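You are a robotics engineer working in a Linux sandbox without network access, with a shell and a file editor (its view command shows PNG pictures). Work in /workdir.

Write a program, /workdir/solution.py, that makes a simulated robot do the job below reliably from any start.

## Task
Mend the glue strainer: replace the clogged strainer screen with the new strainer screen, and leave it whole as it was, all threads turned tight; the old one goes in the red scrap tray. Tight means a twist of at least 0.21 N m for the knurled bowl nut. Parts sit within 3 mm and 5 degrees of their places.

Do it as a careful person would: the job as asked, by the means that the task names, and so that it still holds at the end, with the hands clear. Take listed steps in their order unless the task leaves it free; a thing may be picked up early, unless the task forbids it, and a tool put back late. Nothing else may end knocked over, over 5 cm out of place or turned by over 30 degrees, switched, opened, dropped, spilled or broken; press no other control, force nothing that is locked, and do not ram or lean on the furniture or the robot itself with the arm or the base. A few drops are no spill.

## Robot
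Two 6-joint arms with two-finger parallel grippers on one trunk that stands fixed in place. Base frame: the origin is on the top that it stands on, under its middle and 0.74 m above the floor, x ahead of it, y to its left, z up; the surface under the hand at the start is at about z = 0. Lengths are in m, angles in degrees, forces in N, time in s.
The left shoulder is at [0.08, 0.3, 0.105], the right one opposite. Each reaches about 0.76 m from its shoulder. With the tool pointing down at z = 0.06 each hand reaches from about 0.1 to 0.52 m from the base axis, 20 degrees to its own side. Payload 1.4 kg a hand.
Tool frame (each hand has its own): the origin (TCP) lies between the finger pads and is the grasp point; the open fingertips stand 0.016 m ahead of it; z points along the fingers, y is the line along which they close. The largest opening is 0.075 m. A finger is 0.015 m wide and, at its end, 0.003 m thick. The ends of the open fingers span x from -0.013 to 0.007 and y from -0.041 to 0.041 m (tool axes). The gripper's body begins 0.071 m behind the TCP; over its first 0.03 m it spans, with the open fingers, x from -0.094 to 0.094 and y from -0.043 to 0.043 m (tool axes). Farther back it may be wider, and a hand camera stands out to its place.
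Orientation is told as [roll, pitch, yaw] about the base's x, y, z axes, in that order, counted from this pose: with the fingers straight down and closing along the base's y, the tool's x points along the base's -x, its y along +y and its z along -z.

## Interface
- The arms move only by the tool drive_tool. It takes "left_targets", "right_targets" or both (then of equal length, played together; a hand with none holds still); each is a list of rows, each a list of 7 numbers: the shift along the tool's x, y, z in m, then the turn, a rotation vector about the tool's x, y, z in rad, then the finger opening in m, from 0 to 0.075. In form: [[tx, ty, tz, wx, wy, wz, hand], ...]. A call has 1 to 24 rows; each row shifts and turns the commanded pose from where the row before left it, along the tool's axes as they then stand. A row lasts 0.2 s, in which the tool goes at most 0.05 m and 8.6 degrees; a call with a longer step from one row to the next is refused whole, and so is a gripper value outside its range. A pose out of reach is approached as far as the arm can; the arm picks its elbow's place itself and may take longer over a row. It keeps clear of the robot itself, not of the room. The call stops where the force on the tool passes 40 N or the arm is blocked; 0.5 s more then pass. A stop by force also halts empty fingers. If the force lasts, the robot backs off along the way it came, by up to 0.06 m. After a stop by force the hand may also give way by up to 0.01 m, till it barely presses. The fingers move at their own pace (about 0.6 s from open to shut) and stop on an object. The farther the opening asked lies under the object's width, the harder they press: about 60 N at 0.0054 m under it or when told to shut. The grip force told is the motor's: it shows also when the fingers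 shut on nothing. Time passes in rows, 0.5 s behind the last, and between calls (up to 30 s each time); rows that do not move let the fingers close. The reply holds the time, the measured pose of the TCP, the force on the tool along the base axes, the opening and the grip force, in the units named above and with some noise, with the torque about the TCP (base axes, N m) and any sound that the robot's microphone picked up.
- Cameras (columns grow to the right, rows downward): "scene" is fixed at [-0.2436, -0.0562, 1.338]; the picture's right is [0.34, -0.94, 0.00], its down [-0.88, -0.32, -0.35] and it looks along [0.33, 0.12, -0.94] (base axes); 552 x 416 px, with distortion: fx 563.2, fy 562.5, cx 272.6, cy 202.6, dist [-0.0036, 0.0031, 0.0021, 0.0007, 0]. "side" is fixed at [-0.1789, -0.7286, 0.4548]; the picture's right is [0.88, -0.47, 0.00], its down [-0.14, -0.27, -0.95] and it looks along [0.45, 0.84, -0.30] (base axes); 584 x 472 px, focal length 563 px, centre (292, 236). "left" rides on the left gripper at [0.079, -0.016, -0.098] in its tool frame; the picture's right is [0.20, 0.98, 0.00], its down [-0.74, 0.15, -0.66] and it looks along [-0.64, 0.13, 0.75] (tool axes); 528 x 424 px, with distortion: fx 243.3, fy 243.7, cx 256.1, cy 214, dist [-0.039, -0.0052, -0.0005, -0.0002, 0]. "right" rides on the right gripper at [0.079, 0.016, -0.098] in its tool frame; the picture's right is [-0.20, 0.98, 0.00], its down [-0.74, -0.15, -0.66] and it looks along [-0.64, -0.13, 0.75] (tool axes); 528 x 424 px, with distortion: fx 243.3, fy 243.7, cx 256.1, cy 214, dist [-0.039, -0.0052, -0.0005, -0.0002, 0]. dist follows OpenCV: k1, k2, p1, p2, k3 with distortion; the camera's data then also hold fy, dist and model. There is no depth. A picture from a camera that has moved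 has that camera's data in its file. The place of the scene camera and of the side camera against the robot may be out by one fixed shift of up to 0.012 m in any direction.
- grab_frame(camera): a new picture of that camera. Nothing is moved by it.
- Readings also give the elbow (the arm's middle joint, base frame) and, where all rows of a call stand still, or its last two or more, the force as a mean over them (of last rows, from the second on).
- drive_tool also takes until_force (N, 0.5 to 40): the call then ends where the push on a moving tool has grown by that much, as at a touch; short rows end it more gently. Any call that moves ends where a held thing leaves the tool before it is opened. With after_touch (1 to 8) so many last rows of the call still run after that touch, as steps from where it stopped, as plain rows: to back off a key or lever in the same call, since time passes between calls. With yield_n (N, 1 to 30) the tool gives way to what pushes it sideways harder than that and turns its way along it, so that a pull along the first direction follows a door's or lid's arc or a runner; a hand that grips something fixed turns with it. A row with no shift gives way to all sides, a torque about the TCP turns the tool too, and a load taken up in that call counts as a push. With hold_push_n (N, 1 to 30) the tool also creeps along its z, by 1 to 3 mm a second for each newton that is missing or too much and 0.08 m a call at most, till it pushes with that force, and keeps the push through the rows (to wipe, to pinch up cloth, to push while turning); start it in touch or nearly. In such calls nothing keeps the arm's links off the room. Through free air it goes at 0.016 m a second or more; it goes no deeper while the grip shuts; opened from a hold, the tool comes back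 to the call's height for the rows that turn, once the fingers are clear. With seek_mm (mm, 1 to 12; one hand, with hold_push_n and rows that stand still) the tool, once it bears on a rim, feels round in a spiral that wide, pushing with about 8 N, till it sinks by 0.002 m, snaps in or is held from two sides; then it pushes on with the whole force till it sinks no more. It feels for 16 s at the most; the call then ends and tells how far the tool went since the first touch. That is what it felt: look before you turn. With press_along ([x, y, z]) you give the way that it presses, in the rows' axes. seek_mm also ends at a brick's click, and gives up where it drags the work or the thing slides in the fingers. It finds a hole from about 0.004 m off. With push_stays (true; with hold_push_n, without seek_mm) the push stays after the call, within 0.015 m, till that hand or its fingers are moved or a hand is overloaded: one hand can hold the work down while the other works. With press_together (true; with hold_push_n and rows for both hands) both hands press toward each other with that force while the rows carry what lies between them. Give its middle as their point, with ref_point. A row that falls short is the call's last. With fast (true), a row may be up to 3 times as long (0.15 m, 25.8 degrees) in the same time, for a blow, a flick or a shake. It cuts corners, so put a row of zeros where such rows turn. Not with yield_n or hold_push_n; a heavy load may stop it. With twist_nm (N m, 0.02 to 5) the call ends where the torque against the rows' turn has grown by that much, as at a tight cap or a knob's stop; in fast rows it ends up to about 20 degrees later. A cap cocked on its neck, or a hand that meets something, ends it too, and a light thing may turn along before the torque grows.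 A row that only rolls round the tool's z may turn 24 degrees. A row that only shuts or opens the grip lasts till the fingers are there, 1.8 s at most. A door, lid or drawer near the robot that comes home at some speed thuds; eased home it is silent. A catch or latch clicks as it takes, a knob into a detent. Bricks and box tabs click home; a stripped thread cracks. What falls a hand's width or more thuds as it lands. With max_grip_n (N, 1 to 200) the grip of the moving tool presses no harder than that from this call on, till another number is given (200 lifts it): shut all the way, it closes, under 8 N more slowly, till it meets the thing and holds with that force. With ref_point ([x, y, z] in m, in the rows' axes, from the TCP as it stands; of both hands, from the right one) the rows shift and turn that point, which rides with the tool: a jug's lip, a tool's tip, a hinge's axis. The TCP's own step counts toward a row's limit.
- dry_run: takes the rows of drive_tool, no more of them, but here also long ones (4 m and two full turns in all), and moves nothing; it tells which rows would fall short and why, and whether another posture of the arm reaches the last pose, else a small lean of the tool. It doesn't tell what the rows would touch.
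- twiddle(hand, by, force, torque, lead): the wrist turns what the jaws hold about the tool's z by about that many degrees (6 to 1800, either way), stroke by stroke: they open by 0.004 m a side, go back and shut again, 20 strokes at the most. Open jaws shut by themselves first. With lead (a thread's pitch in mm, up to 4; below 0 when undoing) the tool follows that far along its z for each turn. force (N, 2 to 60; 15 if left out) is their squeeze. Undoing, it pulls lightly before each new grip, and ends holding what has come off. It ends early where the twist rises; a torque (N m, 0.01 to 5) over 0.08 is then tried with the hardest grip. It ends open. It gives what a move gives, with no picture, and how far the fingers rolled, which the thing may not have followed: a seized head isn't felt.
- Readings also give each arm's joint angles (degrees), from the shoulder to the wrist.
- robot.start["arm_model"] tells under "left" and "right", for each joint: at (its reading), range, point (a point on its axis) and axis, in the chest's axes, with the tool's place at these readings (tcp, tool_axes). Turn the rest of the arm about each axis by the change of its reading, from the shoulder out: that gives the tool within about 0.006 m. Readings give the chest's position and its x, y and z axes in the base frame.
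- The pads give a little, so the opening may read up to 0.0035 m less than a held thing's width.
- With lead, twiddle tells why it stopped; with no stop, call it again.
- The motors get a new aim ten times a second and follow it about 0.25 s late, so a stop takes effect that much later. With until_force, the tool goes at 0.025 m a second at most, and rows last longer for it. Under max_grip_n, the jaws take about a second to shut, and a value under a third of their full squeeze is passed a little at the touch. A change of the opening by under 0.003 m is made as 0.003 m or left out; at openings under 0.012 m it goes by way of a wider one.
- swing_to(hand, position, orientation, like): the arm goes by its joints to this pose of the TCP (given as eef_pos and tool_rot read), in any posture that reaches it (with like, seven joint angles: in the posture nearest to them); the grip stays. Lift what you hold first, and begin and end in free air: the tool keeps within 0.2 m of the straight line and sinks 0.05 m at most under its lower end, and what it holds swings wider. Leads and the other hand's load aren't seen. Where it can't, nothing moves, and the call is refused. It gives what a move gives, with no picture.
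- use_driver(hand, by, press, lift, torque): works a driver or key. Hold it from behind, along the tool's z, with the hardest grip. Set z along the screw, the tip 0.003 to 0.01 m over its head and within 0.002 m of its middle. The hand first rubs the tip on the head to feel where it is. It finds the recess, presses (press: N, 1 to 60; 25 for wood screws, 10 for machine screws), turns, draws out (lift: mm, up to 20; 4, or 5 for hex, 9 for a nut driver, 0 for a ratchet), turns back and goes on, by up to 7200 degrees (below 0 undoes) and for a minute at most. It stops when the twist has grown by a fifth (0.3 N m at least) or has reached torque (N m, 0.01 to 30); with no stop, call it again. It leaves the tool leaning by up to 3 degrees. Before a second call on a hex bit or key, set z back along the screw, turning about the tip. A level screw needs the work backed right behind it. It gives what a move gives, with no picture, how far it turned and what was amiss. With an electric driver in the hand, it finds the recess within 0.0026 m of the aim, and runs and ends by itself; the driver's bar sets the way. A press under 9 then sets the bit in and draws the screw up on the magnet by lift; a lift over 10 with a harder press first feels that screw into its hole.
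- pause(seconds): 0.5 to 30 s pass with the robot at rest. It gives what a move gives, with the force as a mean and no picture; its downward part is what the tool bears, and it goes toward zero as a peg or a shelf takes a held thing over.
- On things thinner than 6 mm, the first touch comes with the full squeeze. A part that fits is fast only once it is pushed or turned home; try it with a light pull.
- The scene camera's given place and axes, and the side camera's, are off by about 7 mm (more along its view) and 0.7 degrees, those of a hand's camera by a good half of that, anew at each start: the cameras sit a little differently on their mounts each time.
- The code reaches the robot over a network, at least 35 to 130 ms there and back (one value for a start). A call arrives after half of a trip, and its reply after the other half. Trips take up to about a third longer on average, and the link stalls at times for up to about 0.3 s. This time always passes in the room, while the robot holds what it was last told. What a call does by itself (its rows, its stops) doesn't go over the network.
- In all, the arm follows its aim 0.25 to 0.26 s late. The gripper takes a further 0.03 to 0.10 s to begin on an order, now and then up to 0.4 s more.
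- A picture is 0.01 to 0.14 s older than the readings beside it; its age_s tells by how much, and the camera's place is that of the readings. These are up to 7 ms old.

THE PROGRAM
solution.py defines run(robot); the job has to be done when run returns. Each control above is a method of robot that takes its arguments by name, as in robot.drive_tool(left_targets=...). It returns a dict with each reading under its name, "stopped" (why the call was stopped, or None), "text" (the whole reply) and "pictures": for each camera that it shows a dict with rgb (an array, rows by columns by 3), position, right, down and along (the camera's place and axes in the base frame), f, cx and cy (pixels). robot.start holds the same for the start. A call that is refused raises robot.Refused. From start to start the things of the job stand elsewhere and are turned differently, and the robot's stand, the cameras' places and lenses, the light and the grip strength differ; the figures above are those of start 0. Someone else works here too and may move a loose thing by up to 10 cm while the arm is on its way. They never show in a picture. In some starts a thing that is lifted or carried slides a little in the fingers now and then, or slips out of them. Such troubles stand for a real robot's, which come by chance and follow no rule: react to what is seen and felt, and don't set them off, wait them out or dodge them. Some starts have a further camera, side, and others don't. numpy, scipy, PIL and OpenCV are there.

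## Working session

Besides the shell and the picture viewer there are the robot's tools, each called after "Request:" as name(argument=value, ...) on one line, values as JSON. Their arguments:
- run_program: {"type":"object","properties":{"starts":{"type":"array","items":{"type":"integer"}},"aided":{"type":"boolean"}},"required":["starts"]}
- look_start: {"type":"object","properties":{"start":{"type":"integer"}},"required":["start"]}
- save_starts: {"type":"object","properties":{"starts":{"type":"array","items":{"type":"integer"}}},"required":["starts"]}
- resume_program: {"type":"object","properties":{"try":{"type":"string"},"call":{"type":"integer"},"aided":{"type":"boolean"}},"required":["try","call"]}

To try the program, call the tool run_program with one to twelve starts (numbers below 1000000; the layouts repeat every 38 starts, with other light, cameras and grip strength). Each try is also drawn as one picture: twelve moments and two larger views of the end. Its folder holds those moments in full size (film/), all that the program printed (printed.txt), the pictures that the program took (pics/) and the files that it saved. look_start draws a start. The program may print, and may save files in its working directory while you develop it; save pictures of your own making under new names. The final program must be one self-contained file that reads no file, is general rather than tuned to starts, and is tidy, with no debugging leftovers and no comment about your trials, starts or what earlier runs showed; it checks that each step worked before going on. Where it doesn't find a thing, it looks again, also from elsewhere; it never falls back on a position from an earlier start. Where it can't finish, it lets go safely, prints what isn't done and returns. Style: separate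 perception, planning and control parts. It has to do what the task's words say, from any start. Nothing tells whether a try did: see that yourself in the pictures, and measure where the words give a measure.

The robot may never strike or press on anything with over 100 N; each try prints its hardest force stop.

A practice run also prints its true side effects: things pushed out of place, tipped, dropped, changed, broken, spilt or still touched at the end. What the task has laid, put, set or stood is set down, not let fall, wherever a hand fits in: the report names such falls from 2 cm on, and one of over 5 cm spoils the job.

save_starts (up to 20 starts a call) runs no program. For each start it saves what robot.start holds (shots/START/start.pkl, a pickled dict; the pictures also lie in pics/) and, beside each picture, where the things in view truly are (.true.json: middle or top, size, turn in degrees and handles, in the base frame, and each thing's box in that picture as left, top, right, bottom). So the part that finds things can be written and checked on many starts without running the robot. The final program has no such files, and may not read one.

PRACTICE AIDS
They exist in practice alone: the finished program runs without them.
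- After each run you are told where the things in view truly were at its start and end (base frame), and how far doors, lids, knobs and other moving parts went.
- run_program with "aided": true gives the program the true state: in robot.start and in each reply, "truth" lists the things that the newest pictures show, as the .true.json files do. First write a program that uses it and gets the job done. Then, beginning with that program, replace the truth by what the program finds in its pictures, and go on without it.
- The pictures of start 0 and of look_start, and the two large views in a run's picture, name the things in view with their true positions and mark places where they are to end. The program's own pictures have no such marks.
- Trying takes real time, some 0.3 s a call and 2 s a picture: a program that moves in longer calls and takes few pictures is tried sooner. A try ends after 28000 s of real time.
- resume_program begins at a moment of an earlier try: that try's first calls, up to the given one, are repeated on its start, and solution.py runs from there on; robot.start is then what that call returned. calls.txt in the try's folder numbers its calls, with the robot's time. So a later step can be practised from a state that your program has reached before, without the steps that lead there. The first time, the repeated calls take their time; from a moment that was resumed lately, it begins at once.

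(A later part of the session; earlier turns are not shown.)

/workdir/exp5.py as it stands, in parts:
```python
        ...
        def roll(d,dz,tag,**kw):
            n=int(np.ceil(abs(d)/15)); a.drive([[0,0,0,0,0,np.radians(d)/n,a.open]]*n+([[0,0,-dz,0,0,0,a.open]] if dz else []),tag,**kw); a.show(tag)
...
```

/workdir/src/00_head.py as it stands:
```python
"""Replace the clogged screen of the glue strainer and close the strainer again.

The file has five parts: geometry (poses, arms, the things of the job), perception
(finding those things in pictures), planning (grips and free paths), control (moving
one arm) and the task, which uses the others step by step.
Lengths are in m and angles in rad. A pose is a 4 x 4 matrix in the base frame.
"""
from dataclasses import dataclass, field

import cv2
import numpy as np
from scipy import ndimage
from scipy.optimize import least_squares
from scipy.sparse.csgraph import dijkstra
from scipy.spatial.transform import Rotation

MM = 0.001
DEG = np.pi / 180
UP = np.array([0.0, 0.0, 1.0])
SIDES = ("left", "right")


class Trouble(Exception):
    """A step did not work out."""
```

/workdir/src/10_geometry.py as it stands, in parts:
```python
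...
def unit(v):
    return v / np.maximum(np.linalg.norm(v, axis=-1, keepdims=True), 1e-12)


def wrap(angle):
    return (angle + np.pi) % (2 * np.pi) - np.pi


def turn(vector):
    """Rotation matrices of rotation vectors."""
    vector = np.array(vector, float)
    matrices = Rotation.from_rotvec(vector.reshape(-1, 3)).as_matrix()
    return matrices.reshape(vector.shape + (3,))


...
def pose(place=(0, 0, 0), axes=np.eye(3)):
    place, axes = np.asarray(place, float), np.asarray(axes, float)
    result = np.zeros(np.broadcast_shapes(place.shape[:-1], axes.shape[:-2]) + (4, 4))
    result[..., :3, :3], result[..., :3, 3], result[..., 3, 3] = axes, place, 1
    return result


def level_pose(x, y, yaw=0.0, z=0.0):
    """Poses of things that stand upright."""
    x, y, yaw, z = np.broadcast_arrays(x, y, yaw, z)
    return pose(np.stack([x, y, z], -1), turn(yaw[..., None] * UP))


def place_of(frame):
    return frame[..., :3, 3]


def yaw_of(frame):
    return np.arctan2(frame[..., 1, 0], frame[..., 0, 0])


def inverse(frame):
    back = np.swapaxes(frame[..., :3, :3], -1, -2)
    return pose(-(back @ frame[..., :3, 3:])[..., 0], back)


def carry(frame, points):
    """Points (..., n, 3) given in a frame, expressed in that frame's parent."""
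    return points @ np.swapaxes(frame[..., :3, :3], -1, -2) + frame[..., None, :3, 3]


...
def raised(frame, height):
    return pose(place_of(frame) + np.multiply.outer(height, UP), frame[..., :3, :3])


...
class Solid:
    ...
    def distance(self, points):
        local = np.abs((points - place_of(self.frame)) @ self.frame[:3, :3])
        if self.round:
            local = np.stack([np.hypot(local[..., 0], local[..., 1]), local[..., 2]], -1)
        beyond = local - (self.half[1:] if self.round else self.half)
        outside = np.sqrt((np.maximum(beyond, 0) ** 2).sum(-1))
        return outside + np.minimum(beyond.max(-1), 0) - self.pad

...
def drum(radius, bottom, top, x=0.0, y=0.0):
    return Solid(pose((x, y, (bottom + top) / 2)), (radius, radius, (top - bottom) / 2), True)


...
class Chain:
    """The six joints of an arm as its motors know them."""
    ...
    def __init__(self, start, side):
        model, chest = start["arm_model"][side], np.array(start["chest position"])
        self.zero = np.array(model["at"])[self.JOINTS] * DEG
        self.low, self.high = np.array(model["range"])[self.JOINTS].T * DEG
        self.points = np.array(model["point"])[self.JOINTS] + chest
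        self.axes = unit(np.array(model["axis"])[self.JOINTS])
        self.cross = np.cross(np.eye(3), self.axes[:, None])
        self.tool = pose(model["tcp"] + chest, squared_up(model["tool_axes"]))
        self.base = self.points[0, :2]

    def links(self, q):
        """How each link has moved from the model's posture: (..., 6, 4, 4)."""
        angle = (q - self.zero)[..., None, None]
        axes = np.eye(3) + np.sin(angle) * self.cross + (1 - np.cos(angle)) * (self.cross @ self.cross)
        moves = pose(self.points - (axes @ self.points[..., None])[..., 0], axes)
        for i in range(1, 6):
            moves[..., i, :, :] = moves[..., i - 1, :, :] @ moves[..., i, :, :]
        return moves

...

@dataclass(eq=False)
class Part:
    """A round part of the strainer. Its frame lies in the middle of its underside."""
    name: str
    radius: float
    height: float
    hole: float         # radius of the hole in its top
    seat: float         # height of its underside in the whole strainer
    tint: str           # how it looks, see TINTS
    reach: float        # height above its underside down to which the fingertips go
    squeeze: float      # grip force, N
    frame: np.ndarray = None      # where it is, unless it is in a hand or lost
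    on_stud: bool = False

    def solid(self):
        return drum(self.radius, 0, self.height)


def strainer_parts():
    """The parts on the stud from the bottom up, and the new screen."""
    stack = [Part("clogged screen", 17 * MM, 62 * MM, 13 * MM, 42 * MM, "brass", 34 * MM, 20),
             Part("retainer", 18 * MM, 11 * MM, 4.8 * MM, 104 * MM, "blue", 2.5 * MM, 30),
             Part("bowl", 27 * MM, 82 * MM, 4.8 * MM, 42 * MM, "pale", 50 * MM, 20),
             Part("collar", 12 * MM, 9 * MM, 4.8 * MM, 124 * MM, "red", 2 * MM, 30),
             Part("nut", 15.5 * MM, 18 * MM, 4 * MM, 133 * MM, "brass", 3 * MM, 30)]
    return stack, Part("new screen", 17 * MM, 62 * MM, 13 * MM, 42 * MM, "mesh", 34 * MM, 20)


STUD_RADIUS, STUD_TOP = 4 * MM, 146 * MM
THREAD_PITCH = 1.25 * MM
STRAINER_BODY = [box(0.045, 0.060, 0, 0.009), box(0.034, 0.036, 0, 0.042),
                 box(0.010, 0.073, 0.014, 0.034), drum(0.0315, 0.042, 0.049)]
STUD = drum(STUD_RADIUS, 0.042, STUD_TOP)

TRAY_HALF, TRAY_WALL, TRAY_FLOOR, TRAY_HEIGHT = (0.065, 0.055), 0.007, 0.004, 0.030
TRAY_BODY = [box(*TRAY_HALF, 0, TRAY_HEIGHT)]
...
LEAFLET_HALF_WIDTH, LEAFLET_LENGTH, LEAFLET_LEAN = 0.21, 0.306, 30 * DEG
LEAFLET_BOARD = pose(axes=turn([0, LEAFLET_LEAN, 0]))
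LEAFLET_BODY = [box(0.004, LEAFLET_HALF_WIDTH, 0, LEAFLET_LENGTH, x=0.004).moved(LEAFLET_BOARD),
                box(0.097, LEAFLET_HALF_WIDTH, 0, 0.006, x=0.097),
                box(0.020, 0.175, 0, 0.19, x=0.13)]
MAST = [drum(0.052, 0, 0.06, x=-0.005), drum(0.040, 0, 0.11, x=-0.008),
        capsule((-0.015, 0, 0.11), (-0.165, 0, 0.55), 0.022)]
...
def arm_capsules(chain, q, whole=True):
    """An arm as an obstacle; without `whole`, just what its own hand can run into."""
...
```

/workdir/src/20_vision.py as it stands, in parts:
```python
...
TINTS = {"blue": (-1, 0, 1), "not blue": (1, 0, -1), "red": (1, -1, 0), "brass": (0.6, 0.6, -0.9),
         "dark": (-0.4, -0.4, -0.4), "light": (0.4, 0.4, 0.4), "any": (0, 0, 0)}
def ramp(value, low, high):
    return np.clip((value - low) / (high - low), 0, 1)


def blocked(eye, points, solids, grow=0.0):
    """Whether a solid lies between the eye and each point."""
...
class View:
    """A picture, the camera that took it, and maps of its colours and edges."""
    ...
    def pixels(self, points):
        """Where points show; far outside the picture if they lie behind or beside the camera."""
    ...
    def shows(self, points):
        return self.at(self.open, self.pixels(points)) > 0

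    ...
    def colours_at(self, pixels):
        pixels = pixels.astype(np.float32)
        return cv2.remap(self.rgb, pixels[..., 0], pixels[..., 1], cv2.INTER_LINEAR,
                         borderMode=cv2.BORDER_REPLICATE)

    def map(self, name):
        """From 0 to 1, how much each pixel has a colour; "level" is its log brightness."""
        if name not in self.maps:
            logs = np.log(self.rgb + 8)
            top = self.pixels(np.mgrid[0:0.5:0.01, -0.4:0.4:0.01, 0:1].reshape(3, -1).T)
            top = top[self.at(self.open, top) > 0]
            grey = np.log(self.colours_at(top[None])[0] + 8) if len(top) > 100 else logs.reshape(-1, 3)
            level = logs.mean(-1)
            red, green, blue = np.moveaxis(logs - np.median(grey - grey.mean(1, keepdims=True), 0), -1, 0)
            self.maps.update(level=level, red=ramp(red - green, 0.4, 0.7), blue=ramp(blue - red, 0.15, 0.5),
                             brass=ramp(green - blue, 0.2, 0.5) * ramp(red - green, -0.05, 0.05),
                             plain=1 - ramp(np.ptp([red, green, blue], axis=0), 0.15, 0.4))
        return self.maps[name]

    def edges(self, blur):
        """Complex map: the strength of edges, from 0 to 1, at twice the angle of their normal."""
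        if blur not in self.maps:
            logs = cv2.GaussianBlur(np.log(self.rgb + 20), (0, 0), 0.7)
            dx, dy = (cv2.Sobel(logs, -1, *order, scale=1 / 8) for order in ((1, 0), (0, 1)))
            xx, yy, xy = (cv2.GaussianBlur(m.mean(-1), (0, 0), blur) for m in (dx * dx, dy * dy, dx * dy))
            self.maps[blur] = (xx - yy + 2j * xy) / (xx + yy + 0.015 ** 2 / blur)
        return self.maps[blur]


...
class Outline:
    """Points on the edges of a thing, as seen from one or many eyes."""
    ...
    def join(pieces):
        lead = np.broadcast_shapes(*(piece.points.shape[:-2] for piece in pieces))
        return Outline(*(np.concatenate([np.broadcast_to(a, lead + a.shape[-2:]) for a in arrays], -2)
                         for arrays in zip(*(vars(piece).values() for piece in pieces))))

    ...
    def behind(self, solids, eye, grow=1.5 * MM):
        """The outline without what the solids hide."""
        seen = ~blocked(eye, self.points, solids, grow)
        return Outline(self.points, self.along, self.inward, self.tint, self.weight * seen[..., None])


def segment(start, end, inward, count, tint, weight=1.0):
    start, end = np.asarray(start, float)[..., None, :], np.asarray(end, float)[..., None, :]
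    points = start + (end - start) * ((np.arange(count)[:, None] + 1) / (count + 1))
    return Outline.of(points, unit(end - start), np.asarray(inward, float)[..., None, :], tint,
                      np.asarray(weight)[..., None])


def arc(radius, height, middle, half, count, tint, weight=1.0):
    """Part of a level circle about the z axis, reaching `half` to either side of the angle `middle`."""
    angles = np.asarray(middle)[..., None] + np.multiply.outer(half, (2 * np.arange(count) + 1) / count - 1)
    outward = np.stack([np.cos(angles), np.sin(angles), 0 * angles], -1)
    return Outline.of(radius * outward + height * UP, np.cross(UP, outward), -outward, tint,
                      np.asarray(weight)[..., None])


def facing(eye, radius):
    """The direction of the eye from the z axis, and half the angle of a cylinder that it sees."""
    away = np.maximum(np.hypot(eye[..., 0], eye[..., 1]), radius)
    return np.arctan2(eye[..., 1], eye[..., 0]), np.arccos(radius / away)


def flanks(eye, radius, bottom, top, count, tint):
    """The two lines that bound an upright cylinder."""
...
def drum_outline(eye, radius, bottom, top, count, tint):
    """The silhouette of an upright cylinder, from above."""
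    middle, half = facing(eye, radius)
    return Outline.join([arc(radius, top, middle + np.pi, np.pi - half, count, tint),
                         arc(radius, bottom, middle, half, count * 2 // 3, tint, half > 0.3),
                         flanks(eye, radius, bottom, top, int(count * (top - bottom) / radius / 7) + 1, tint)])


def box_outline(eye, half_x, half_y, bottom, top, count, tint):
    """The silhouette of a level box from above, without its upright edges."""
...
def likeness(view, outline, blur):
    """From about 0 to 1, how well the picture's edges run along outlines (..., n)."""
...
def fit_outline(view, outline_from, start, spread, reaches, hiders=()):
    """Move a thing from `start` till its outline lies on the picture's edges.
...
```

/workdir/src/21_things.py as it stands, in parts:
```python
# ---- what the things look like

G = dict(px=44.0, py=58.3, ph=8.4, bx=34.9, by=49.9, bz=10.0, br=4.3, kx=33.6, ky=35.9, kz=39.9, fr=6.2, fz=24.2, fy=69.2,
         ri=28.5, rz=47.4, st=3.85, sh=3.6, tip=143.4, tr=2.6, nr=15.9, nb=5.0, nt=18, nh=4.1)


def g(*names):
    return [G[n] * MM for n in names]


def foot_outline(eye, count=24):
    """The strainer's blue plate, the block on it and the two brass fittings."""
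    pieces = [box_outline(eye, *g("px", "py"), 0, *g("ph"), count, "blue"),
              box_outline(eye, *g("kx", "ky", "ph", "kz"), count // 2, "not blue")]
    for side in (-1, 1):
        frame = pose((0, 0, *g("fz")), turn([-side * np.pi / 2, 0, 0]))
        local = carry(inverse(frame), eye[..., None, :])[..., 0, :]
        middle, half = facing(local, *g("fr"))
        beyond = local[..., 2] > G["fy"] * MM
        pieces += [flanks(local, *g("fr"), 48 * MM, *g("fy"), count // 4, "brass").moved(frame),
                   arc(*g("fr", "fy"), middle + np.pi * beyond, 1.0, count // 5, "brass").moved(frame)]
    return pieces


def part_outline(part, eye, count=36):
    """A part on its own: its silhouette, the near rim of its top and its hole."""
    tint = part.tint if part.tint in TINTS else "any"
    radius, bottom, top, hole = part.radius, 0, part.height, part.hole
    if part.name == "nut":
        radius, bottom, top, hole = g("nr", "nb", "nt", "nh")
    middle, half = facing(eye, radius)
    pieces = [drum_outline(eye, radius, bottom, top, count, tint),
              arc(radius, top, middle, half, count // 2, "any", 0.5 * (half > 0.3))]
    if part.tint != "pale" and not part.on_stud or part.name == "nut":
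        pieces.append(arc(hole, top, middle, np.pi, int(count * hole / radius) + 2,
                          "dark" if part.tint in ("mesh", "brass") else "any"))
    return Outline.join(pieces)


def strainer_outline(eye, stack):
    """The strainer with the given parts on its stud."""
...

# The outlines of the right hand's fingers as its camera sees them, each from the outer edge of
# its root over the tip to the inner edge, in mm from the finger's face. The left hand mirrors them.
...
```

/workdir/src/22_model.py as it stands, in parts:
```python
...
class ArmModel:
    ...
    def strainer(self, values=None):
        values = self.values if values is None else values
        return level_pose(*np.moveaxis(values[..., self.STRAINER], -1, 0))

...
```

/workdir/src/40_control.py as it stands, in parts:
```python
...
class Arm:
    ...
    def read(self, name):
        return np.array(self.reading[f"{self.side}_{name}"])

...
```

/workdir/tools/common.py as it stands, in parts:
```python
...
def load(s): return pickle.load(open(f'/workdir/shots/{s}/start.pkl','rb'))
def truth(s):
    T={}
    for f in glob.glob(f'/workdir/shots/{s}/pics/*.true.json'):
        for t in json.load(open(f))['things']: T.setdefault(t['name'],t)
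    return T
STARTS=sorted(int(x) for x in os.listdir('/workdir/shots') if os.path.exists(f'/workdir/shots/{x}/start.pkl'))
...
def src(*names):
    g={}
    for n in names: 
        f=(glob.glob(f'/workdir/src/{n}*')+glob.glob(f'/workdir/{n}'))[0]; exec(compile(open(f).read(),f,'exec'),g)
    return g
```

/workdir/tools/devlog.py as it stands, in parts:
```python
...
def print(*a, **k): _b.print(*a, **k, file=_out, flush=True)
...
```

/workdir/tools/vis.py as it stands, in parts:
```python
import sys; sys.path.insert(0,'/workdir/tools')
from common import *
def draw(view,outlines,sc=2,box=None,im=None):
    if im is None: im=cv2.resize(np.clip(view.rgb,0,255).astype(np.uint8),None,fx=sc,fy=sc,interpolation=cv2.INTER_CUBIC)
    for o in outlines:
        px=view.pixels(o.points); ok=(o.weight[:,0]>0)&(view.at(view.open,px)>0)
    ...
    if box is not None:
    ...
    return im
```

View /workdir/view/a.png

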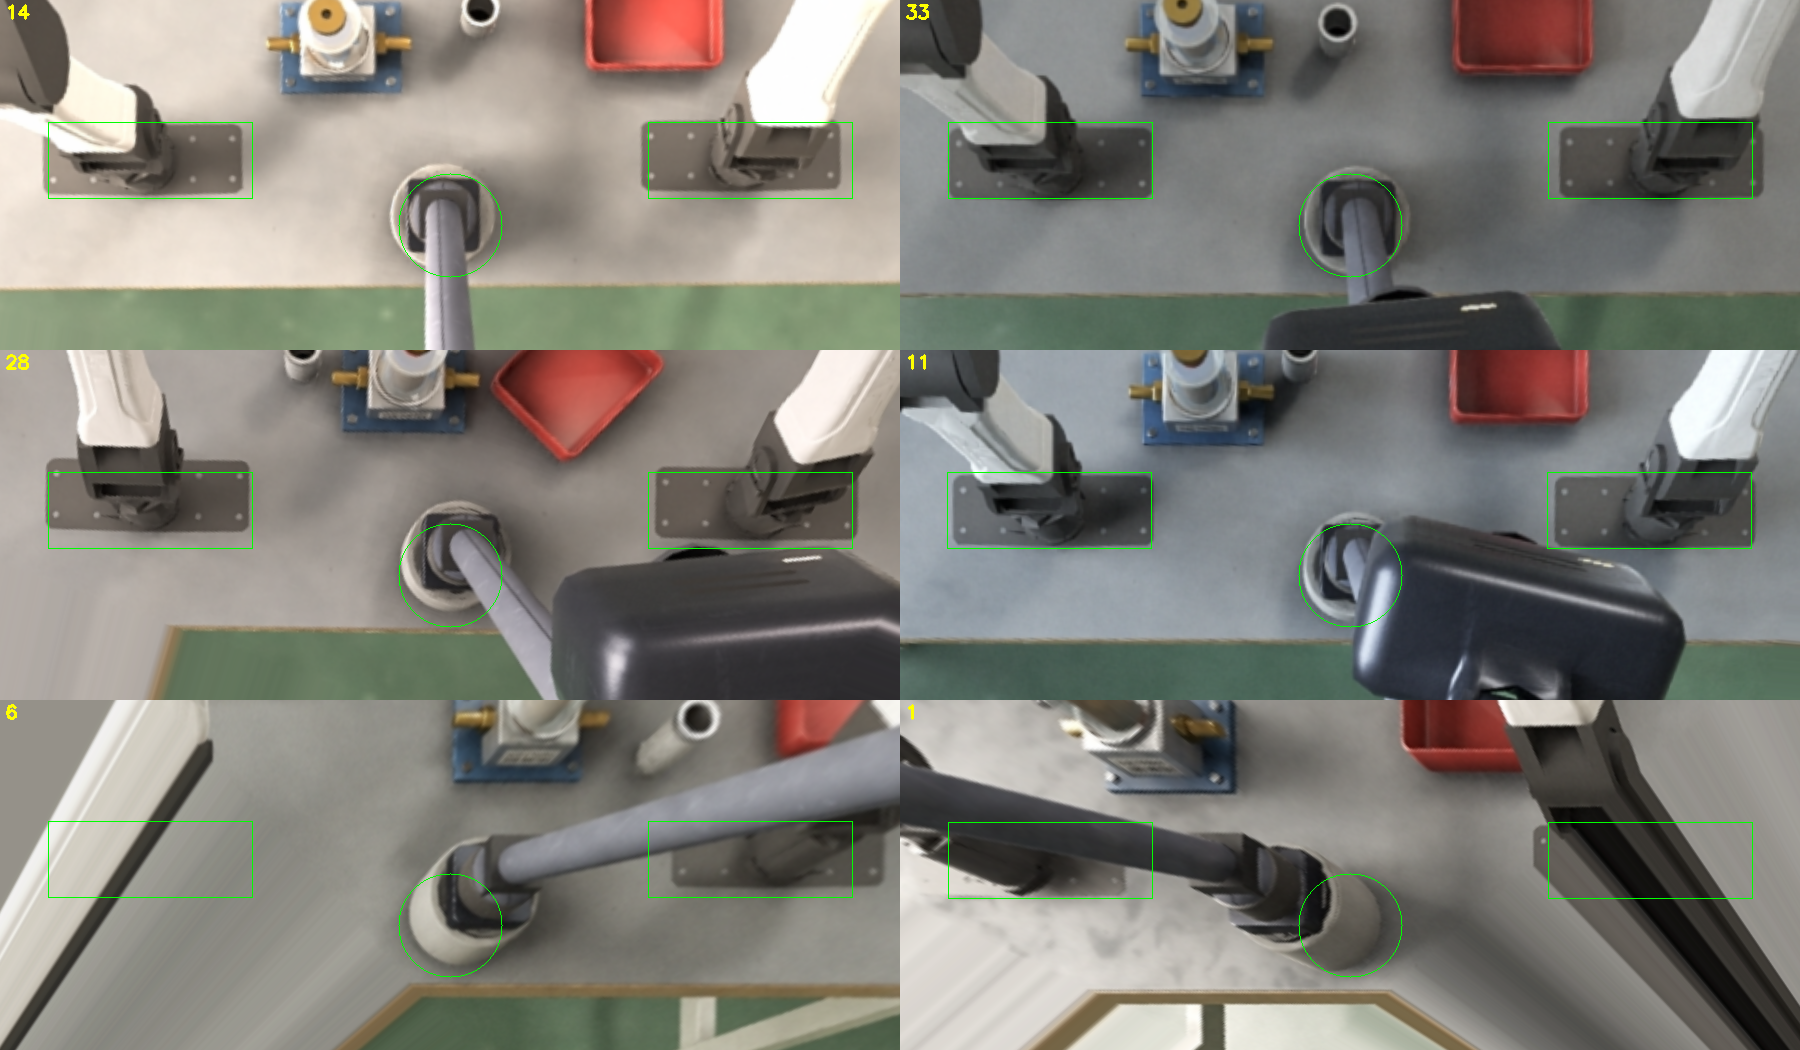

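```bash
cd /workdir && python - <<'E'
p='src/21_things.py'; s=open(p).read()
tail=s[s.index("# The outlines of the right hand's fingers"):]
head='''# ---- what the things look like

@dataclass
class Looks:
    """How to know a thing in a picture."""
    outline: object         # gives the Outline for an eye in the thing's frame
    spots: list             # (colour, points that have it, weight)
    middle: np.ndarray      # a point that has to be in sight


def ring(radius, height, count=8):
    return arc(radius, height, 0.0, np.pi, count, "any").points


def frame_of_points(half_x, half_y, height):
    """Points round a level rectangle."""
    return box_outline(UP, half_x, half_y, height, height, 5, "any").points


def part_outline(part, eye, count=36):
    """A part's silhouette, the near rim of its top and its hole."""
    middle, half = facing(eye, part.radius)
    pieces = [drum_outline(eye, part.radius, part.hub, part.height, count, part.tint),
              arc(part.radius, part.height, middle, half, count // 2, "any", 0.5 * (half > 0.3))]
    if part.name != "bowl":
        pieces.append(arc(part.hole, part.height, middle, np.pi, int(count * part.hole / part.radius) + 2,
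                          "any" if part.tint in ("red", "blue") else "dark"))
    return Outline.join(pieces)


def part_looks(part):
    rim, hole = ring((part.radius + part.hole) / 2, part.height), ring(part.hole / 2, part.height)
    if part.tint == "any":
        spots = [("dark", hole, 0.7), ("dark", rim, -0.7), ("coloured", np.vstack([rim, hole]), -1)]
    elif part.tint == "light":
        spots = [("light", np.vstack([rim, ring(part.radius / 2, part.height / 2)]), 0.7), ("coloured", rim, -1)]
    else:
        spots = [(part.tint, rim, 1), (part.tint, ring(part.radius * 1.8, part.height), -0.7)]
    return Looks(lambda eye: part_outline(part, eye), spots, part.height * UP)


def foot_outline(eye):
    """The strainer's blue plate, the block on it and the two brass fittings."""
    pieces = [box_outline(eye, 44 * MM, 58.3 * MM, 0, 8.4 * MM, 24, "blue"),
              box_outline(eye, 33.6 * MM, 35.9 * MM, 8.4 * MM, 39.9 * MM, 12, "not blue")]
    radius, end = 6.2 * MM, 69.2 * MM
    for side in (-1, 1):
        frame = pose(24.2 * MM * UP, turn([-side * np.pi / 2, 0, 0]))
        local = carry(inverse(frame), eye[..., None, :])[..., 0, :]
        rim = facing(local, radius)[0] + np.pi * (local[..., 2] > end)
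        pieces += [flanks(local, radius, 48 * MM, end, 6, "brass").moved(frame),
                   arc(radius, end, rim, 1.0, 4, "brass").moved(frame)]
    return pieces


def strainer_outline(eye, stack):
    """The strainer with the given parts on its stud."""
    plate, block, *fittings = foot_outline(eye)
    body, pipes, rim = STRAINER_BODY[1:]
    above = [rim, STUD] + [part.solid().moved(pose(part.seat * UP)) for part in stack]
    pieces = [plate.behind([body, pipes] + above, eye), block.behind([pipes] + above, eye)]
    pieces += [piece.behind([body] + above, eye) for piece in fittings]
    for x, y in ((1, 1), (1, -1), (-1, 1), (-1, -1)):
        at = np.array([x * 34.9, y * 49.9, 0]) * MM
        bolt = drum_outline(eye - at, 4.3 * MM, 8.4 * MM, 10 * MM, 6, "not blue").moved(pose(at))
        pieces.append(bolt.behind([body, pipes] + above, eye))
    names, far = [part.name for part in stack], facing(eye, STUD_RADIUS)[0] + np.pi
    if "nut" in names:
        nut = stack[-1]
        pieces.append(part_outline(nut, eye - nut.seat * UP).moved(pose(nut.seat * UP)))
    else:
        foot = max([0.056] + [part.seat + part.height + 0.003 for part in stack])
        if foot < 0.120:
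            pieces.append(flanks(eye, 3.6 * MM, foot, 0.124, int((0.124 - foot) / 0.004), "any"))
        pieces += [flanks(eye, 3.85 * MM, max(foot, 0.130), 0.143, 6, "any"),
                   arc(2.6 * MM, STUD_TOP, far, 1.0, 6, "any")]
    if "bowl" not in names:
        pieces.append(arc(28.5 * MM, 47.4 * MM, far, 1.3, 16, "dark", 0.5).behind(above[1:], eye))
    return Outline.join(pieces)


def strainer_looks():
    """The whole strainer from afar."""
    def outline(eye):
        return Outline.join(foot_outline(eye)[:1] + [drum_outline(eye, 16 * MM, 0.138, 0.151, 18, "brass")])

    fittings = np.array([(0, y, 0.028) for y in (-0.064, -0.052, 0.052, 0.064)])
    return Looks(outline, [("blue", frame_of_points(0.040, 0.053, 0.008), 1.5),
                           ("blue", frame_of_points(0.056, 0.070, 0), -1), ("brass", fittings, 0.5),
                           ("brass", ring(0.010, 0.151), 0.5), ("coloured", ring(0.022, 0.060), -0.3)],
                 0.04 * UP)


def tray_looks():
    half_x, half_y = TRAY_HALF
    inside = np.vstack([frame_of_points(half_x - 0.005, half_y - 0.005, TRAY_HEIGHT),
                        frame_of_points(half_x / 2, half_y / 2, TRAY_HEIGHT / 2)])
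    return Looks(lambda eye: box_outline(eye, half_x, half_y, 0, TRAY_HEIGHT, 12, "red"),
                 [("red", inside, 1), ("red", frame_of_points(half_x + 0.018, half_y + 0.018, 0.015), -1)],
                 TRAY_HEIGHT * UP)


def leaflet_looks():
    """The board's edges and the coloured drawings on it."""
    def on_board(*places):
        spread = [(0, y + dy, z + dz) for y, z in places for dy, dz in ((-8, 0), (8, 0), (0, -5), (0, 5))]
        return carry(LEAFLET_BOARD, np.array(spread) * MM)

    corners = np.array([(0, y * LEAFLET_HALF_WIDTH, z * LEAFLET_LENGTH) for y, z in ((1, 0), (-1, 0), (-1, 1), (1, 1))])
    edges = Outline.join([segment(a, b, unit(corners.mean(0) - (a + b) / 2), 20, "light")
                          for a, b in zip(corners, np.roll(corners, 1, 0))]).moved(LEAFLET_BOARD)
    blue = on_board((-53, 214), (-88, 263), (-128, 90), (-189, 90), (-128, 49), (-189, 49), (-60, 28), (140, 158))
    blank = on_board(*[(y, z) for y in (190, 85, -10, -115) for z in (60, 225)], (-100, 290), (-170, 290))
    spots = [("blue", blue, 1), ("red", on_board((150, 78), (116, 127)), 0.5),
             ("brass", on_board((49, 78), (13, 128)), 0.5), ("coloured", blank, -0.3)]
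    return Looks(lambda eye: edges, spots, LEAFLET_BOARD[:3, 2] * LEAFLET_LENGTH / 3)


def robot_feet_outline(eye, chains):
    """The plates on which the arms stand, and the foot of the mast."""
    plates = [box_outline(eye - [*chain.base, 0], 0.035, 0.100, 0, 0.002, 24, "dark").moved(pose((*chain.base, 0)))
              for chain in chains]
    return Outline.join(plates + [drum_outline(eye, 0.05, 0, 0.045, 30, "any")])


'''
open(p,'w').write(head+tail)

p='src/10_geometry.py'; s=open(p).read()
a=s.index("@dataclass(eq=False)\nclass Part"); b=s.index("THREAD_PITCH =")
s=s[:a]+'''@dataclass(eq=False)
class Part:
    """A round part of the strainer. Its frame lies in the middle of its underside."""
    name: str
    radius: float
    height: float
    hole: float         # radius of the hole in its top
    seat: float         # height of its underside in the whole strainer
    entry: float        # height of its underside at which it has to be well centred to go farther down
    tint: str           # how it stands out, see TINTS
    reach: float        # height above its underside down to which the fingertips go
    squeeze: float      # grip force, N
    hub: float = 0.0    # height of a narrower lower end

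    def solid(self):
        return drum(self.radius, 0, self.height)


def strainer_parts():
    """The parts on the stud from the bottom up, and the new screen."""
    def part(name, sizes, tint, reach, squeeze, hub=0):
        return Part(name, *np.array(sizes) * MM, tint, reach * MM, squeeze, hub * MM)

    stack = [part("clogged screen", (17, 62, 13, 42, 50), "brass", 34, 25),
             part("retainer", (18, 11, 4.8, 104, 144), "blue", 1.5, 35),
             part("bowl", (27, 82, 4.8, 42, 66), "light", 50, 25),
             part("collar", (12, 9, 4.8, 124, 144), "red", 1.5, 35),
             part("nut", (15.9, 18, 4.1, 133, 144), "brass", 3, 35, hub=5)]
    return stack, part("new screen", (17, 62, 13, 42, 50), "any", 34, 25)


STUD_RADIUS, STUD_TOP = 4 * MM, 143.4 * MM
'''+s[b:]
s=s.replace('''        self.base = self.points[0, :2]

''','''        self.base = self.points[0, :2]

    def moved(self, frame):
        other = copy.copy(self)
        other.points, other.axes = carry(frame, self.points), self.axes @ frame[:3, :3].T
        other.cross = np.cross(np.eye(3), other.axes[:, None])
        other.tool, other.base = frame @ self.tool, other.points[0, :2]
        return other

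''')
open(p,'w').write(s)
p='src/00_head.py'; s=open(p).read(); s=s.replace("from dataclasses import dataclass, field","import copy\nfrom dataclasses import dataclass"); open(p,'w').write(s)

p='src/20_vision.py'; s=open(p).read()
a=s.index("    def map(self, name):"); b=s.index("    def edges(self")
s=s[:a]+'''    def map(self, name):
        """From 0 to 1, how much each pixel has a colour, the bare top counting as grey."""
        if name not in self.maps:
            logs = np.log(self.rgb + 8)
            top = self.pixels(np.mgrid[-0.04:0.3:0.01, -0.45:0.45:0.01, 0:1].reshape(3, -1).T)
            top = top[self.at(self.open, top) > 0]
            grey = np.log(self.colours_at(top[None])[0] + 8) if len(top) > 100 else logs.reshape(-1, 3)
            level = logs.mean(-1) - np.median(grey.mean(1))
            red, green, blue = np.moveaxis(logs - np.median(grey - grey.mean(1, keepdims=True), 0), -1, 0)
            self.maps.update(red=ramp(red - green, 0.4, 0.7), blue=ramp(blue - red, 0.2, 0.5),
                             brass=ramp(green - blue, 0.2, 0.5) * ramp(red - green, -0.05, 0.05),
                             coloured=ramp(np.ptp([red, green, blue], axis=0), 0.2, 0.45),
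                             dark=ramp(-level, 0.3, 0.9), light=ramp(level, 0, 0.25))
        return self.maps[name]

'''+s[b:]
open(p,'w').write(s)
E
cat > src/23_finding.py <<'E'
# ---- finding things

@dataclass
class Sighting:
    frame: np.ndarray
    colour: float       # how well the colours agree, up to about 1
    in_sight: float     # share of the outline that could be seen
    matched: float      # share of that which lies on an edge

    def merit(self):
        return self.colour + self.matched * np.sqrt(self.in_sight)


def grid(x_range, y_range, pitch, yaws=(0.0,)):
    """Upright poses on the top."""
    axes = np.arange(*x_range, pitch), np.arange(*y_range, pitch), yaws
    return level_pose(*(values.ravel() for values in np.meshgrid(*axes)))


def grid_round(frame, reach, pitch, yaws=(0.0,)):
    x, y, z = place_of(frame)
    reach = (np.ceil(reach / pitch) * pitch) * np.array([-1, 1.001])
    return raised(grid(x + reach, y + reach, pitch, yaw_of(frame) + np.asarray(yaws)), z)


def colour_match(view, looks, frames):
    return sum(weight * view.at(view.map(colour), view.pixels(carry(frames, points))).mean(-1)
               for colour, points, weight in looks.spots)


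def merits(view, looks, frames, blur):
    eyes = carry(inverse(frames), view.eye()[None])[:, 0]
    return colour_match(view, looks, frames) + likeness(view, looks.outline(eyes).moved(frames), blur)


def best_frames(views, looks, frames, count, apart, blur=1.5):
    """The poses, some way apart, at which a thing best fits all the pictures."""
    if len(frames) > 20000:
        colours = np.concatenate([sum(colour_match(view, looks, some) for view in views)
                                  for some in np.array_split(frames, len(frames) // 5000)])
        frames = frames[np.argsort(-colours)[:5000]]
    merit = np.concatenate([sum(merits(view, looks, some, blur) for view in views)
                            for some in np.array_split(frames, len(frames) // 2000 + 1)])
    best = []
    while len(best) < count and np.isfinite(merit.max()):
        best.append(frames[merit.argmax()])
        merit[np.linalg.norm(place_of(frames) - place_of(best[-1]), axis=1) <= apart] = -np.inf
    return best


def sight(view, looks, frames, hiders=(), count=3, loose=0.5 * MM):
    """The best Sighting of an upright thing at about one of the poses, or None if all are out of sight."""
    middles = carry(frames, looks.middle[None])[:, 0]
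    frames = frames[view.shows(middles) & ~blocked(view.eye(), middles, hiders)]
    sightings = []
    for frame in best_frames([view], looks, frames, count, 6 * MM) if len(frames) else []:
        fit = fit_outline(view, looks.outline, frame, [5 * MM, 5 * MM, loose, 0.3 * DEG, 0.3 * DEG, 3 * DEG],
                          (3, 2, 2), hiders)
        sightings.append(Sighting(fit.frame, colour_match(view, looks, fit.frame), fit.in_sight, fit.matched))
    return max(sightings, key=Sighting.merit, default=None)


def camera_error(view, chains, hiders):
    """The motion that puts a fixed camera right, from where it shows the robot's own feet."""
    eye = pose(view.eye())
    outline = robot_feet_outline(view.eye(), chains).behind(hiders, view.eye()).moved(inverse(eye))
    turns = np.mgrid[-3:3:0.1, -3:3:0.1, 0:1].reshape(3, -1).T * DEG @ view.frame[:3, :3].T
    frames = eye @ pose(axes=turn(turns))
    merit = likeness(view, outline.moved(frames), 1.5) - 0.02 * (np.linalg.norm(turns, axis=1) / DEG) ** 2
    fit = fit_outline(view, lambda _: outline, frames[merit.argmax()], [8 * MM] * 3 + [0.5 * DEG] * 3, (4, 3, 2))
    return eye @ inverse(fit.frame) if fit.matched > 0.5 and fit.in_sight > 0.2 else np.eye(4), fit
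E
cat > /tmp/f1.py <<'E'
import sys,time; sys.path.insert(0,'/workdir/tools')
from vis import *
globals().update(src('00','10','20','21','22','23')); np.set_printoptions(precision=0,suppress=True,linewidth=200)
stack,new=strainer_parts(); ims=[]
cam=sys.argv[1]
for s in STARTS:
    t0=time.time(); st=load(s); T=truth(s); v=View(st['pictures'][cam]); ch=[Chain(st,h) for h in SIDES]
    arms=[x for c in ch for i,x in enumerate(arm_capsules(c,c.zero)) if i!=3]+MAST[1:]
    E,fit=camera_error(v,ch,arms); v.frame=E@v.given
    c=lambda n:np.array(T[n]['centre'][:2]); t=T['leaflet']; F=level_pose(*t['centre'][:2],(t['yaw']+90)*DEG)@pose((-.0965,0,0))
    L=best_frames([v],leaflet_looks(),grid((.18,.5),(-.35,.4),.008,np.arange(-36,37,3)*DEG),1,0)[0]
    L=sight(v,leaflet_looks(),grid_round(L,.012,.003,np.arange(-3,4)*DEG),count=1); hid=[x.moved(L.frame) for x in LEAFLET_BODY]
    S=sight(v,strainer_looks(),grid((.04,.36),(-.3,.3),.005,np.arange(-12,13,6)*DEG),hid)
    R=sight(v,tray_looks(),grid((0,.42),(-.5,.5),.008,np.arange(0,180,10)*DEG),hid)
    sol=hid+[x.moved(S.frame) for x in STRAINER_BODY+[drum(.027,0,.15)]]+[x.moved(R.frame) for x in TRAY_BODY]+MAST+[x for cc in ch for x in arm_capsules(cc,cc.zero)]
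    fr=grid((-.04,.4),(-.42,.42),.004); fr=fr[np.min([x.distance(place_of(fr)+.01*UP) for x in sol],0)>.008]
    N=sight(v,part_looks(new),fr,hid+arms[:0]+MAST,count=5)
    f=lambda X,p:'%s %.2f %.2f %.2f'%((X.frame[:2,3]-p)*1e3,X.colour,X.in_sight,X.matched) if X else None
    print(s,'reg %.2f %.2f'%(fit.in_sight,fit.matched),'|L',f(L,F[:2,3]),round((yaw_of(L.frame)-yaw_of(F))/DEG),'|S',f(S,c('knurled bowl nut')),'|T',f(R,c('red scrap tray')),round(wrap(2*(yaw_of(R.frame)-T['red scrap tray']['yaw']*DEG))/2/DEG),'|N',f(N,c('new strainer screen')),round(time.time()-t0,1))
E
OMP_NUM_THREADS=1 python /tmp/f1.py scene
```

```text
0 reg 1.00 0.82 |L [2. 1.] 0.98 1.00 0.84 0 |S [-1. -0.] 1.56 1.00 0.82 |T [-3.  1.] 0.99 1.00 0.81 0 |N [-1.  1.] 0.70 1.00 0.70 2.1
1 reg 0.54 0.76 |L [7. 8.] 1.08 1.00 0.53 0 |S [-0. -1.] 0.74 1.00 0.73 |T [-10.   9.] 0.78 1.00 0.38 -89 |N [-67. 113.] 0.32 0.87 0.41 1.8
2 reg 1.00 0.89 |L [ 3. -0.] 0.51 1.00 0.85 -1 |S [-1. -1.] 1.44 1.00 0.77 |T [-2. -1.] 0.98 1.00 0.75 0 |N [ 1. -0.] 0.68 1.00 0.84 1.9
3 reg 1.00 0.92 |L [ 2. -1.] 0.93 0.66 0.79 0 |S [-1. -1.] 1.41 1.00 0.80 |T [-2. -1.] 0.94 1.00 0.73 2 |N [-1.  1.] 0.70 1.00 1.00 1.9
4 reg 0.93 0.92 |L [2. 0.] 0.32 0.54 0.65 0 |S [-1.  0.] 1.74 1.00 0.77 |T [1. 1.] 1.00 1.00 0.85 0 |N [0. 1.] 0.70 1.00 0.94 1.9
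5 reg 1.00 0.90 |L [3. 0.] 0.68 0.62 0.72 0 |S [-1.  0.] 1.65 1.00 0.75 |T [-1. -2.] 0.98 1.00 0.88 0 |N [-1.  1.] 0.70 1.00 0.97 1.8
6 reg 0.46 0.95 |L [ 5. -1.] 1.04 0.88 0.57 -1 |S [-1. -1.] 1.04 1.00 0.57 |T [-1. 15.] 0.62 1.00 0.29 1 |N [-0.  1.] 0.65 1.00 0.66 1.8
7 reg 1.00 0.84 |L [2. 2.] 0.26 0.90 0.68 0 |S [-1. -1.] 1.60 1.00 0.78 |T [-3.  1.] 0.96 1.00 0.56 0 |N [-2.  1.] 0.68 1.00 0.71 1.8
9 reg 0.63 0.70 |L [-5. -4.] 0.72 1.00 0.55 0 |S [-5. -6.] 0.80 1.00 0.67 |T [-4. -6.] 0.94 1.00 0.50 1 |N [-2. -3.] 0.68 0.79 0.83 1.7
10 reg 0.95 0.92 |L [ 2. -1.] 0.80 0.72 0.62 0 |S [-1. -0.] 1.74 1.00 0.79 |T [ 1. -0.] 0.97 1.00 0.71 -2 |N [-0.  1.] 0.70 1.00 0.76 2.0
11 reg 1.00 0.91 |L [ 3. -1.] 0.63 0.85 0.75 0 |S [-1. -0.] 1.76 1.00 0.83 |T [0. 0.] 0.99 1.00 0.69 -1 |N [1. 1.] 0.70 1.00 0.89 1.9
12 reg 1.00 0.94 |L [ 2. -0.] 1.06 1.00 0.86 0 |S [-1. -1.] 1.48 1.00 0.81 |T [-3. -0.] 0.99 1.00 0.75 0 |N [ 2. -1.] 0.69 1.00 0.90 2.0
13 reg 0.79 0.90 |L [ 0. -1.] 0.59 1.00 0.64 0 |S [-1. -1.] 1.75 1.00 0.83 |T [-1.  0.] 0.98 1.00 0.90 0 |N [-1.  0.] 0.70 1.00 0.81 1.7
14 reg 1.00 0.94 |L [ 3. -1.] 0.96 0.68 0.65 0 |S [-1. -1.] 1.77 1.00 0.82 |T [ 1. -0.] 0.93 1.00 0.92 0 |N [ 1. -0.] 0.70 1.00 0.92 1.9
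15 reg 1.00 0.91 |L [ 2. -0.] 0.94 0.69 0.73 0 |S [-1. -0.] 1.66 1.00 0.74 |T [1. 1.] 0.98 1.00 0.79 1 |N [-1. -0.] 0.70 1.00 0.97 1.9
16 reg 1.00 0.93 |L [ 3. -1.] 0.38 0.59 0.57 0 |S [-1. -1.] 1.69 1.00 0.74 |T [-3.  1.] 1.00 1.00 0.73 0 |N [0. 1.] 0.70 1.00 0.96 1.9
17 reg 1.00 0.89 |L [ 2. -1.] 1.09 1.00 0.81 -1 |S [-1. -1.] 1.57 1.00 0.85 |T [ 0. -2.] 0.94 1.00 0.88 1 |N [ 0. -1.] 0.70 1.00 0.88 1.9
18 reg 1.00 0.96 |L [ 3. -2.] 1.05 0.95 0.80 0 |S [-1. -1.] 1.64 1.00 0.81 |T [-3.  4.] 0.98 1.00 0.79 0 |N [ 1. -1.] 0.70 1.00 0.91 2.0
19 reg 0.73 0.95 |L [3. 2.] 0.76 1.00 0.59 0 |S [-1. -1.] 0.83 1.00 0.43 |T [-1.  4.] 0.96 1.00 0.60 2 |N [0. 0.] 0.70 0.70 0.96 1.8
20 reg 1.00 0.93 |L [ 2. -0.] 1.13 1.00 0.85 0 |S [-1. -0.] 1.78 1.00 0.86 |T [-12. -53.] 0.46 1.00 0.35 90 |N [1. 0.] 0.67 1.00 0.87 1.8
21 reg 1.00 0.95 |L [2. 0.] 1.13 0.90 0.75 0 |S [-1. -1.] 1.67 1.00 0.85 |T [ 0. -0.] 0.98 1.00 0.67 0 |N [0. 1.] 0.70 1.00 0.95 1.9
22 reg 1.00 0.91 |L [2. 0.] 1.09 1.00 0.90 1 |S [-1. -1.] 1.71 1.00 0.79 |T [0. 1.] 0.93 1.00 0.71 -1 |N [0. 1.] 0.66 1.00 0.90 2.0
23 reg 0.67 0.96 |L [1. 2.] 1.12 1.00 0.64 0 |S [-1. -1.] 1.54 1.00 0.71 |T [-2. -2.] 0.95 1.00 0.81 0 |N [0. 1.] 0.70 0.54 0.96 1.7
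24 reg 1.00 0.93 |L [ 3. -0.] 0.95 0.62 0.76 0 |S [-1. -1.] 1.67 1.00 0.83 |T [-3. -0.] 0.93 1.00 0.83 0 |N [ 1. -1.] 0.70 1.00 0.94 2.0
25 reg 0.93 0.63 |L [ 7. -4.] 0.91 0.80 0.69 0 |S [-0. -0.] 1.67 1.00 0.70 |T [ 2. -3.] 1.00 1.00 0.81 1 |N [ 1. -0.] 0.70 1.00 0.81 1.9
26 reg 0.96 0.80 |L [ 2. -1.] 1.09 0.82 0.71 0 |S [-0. -1.] 1.52 1.00 0.84 |T [ 1. -1.] 0.99 1.00 0.73 1 |N [ 1. -0.] 0.70 1.00 0.94 1.9
27 reg 1.00 0.65 |L [5. 1.] 0.86 0.66 0.70 0 |S [-0.  1.] 1.65 1.00 0.80 |T [-11. -50.] 0.49 1.00 0.33 -90 |N [1. 1.] 0.70 1.00 0.94 2.1
28 reg 1.00 0.95 |L [1. 0.] 1.06 0.68 0.78 0 |S [-1. -1.] 1.63 1.00 0.84 |T [-0. -1.] 0.92 1.00 0.77 2 |N [ 0. -0.] 0.70 1.00 0.92 2.3
29 reg 1.00 0.60 |L [ 4. -0.] 1.10 0.74 0.64 0 |S [0. 0.] 1.68 1.00 0.83 |T [ 0. -1.] 0.99 1.00 0.77 0 |N [1. 2.] 0.70 1.00 0.92 2.2
30 reg 1.00 0.90 |L [3. 1.] 0.96 0.72 0.64 0 |S [-1. -1.] 1.58 1.00 0.73 |T [2. 1.] 0.99 1.00 0.65 0 |N [1. 2.] 0.70 1.00 0.88 2.2
31 reg 1.00 0.94 |L [-1.  1.] 0.84 1.00 0.64 0 |S [-0. -2.] 1.59 1.00 0.80 |T [2. 1.] 0.96 1.00 0.81 -1 |N [-1.  1.] 0.70 1.00 0.92 2.0
32 reg 1.00 0.82 |L [2. 1.] 1.02 1.00 0.81 0 |S [-1. -0.] 1.68 1.00 0.82 |T [ 2. -2.] 0.91 1.00 0.77 2 |N [-2.  2.] 0.70 1.00 0.70 2.0
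33 reg 1.00 0.96 |L [ 3. -0.] 0.56 0.70 0.68 0 |S [-1. -0.] 1.72 1.00 0.82 |T [ 1. -1.] 0.99 1.00 0.73 0 |N [1. 0.] 0.70 1.00 0.92 2.0
34 reg 1.00 0.96 |L [3. 0.] 1.09 0.93 0.78 0 |S [-1. -1.] 1.56 1.00 0.83 |T [-2. -1.] 0.41 1.00 0.42 0 |N [1. 1.] 0.70 1.00 0.88 2.1
35 reg 1.00 0.90 |L [1. 1.] 1.01 0.65 0.90 0 |S [-1. -1.] 1.61 1.00 0.77 |T [-3.  1.] 1.00 1.00 0.81 0 |N [-0.  0.] 0.70 1.00 0.94 2.0
36 reg 1.00 0.95 |L [ 1. -1.] 0.93 0.74 0.64 0 |S [-1. -1.] 1.68 1.00 0.77 |T [0. 4.] 0.95 1.00 0.69 0 |N [0. 0.] 0.70 1.00 0.94 2.0
37 reg 1.00 0.94 |L [ 2. -1.] 1.15 1.00 0.84 0 |S [-1. -1.] 1.62 1.00 0.86 |T [ 1. -1.] 0.98 1.00 0.77 -1 |N [ 1. -1.] 0.70 1.00 0.99 1.9
```

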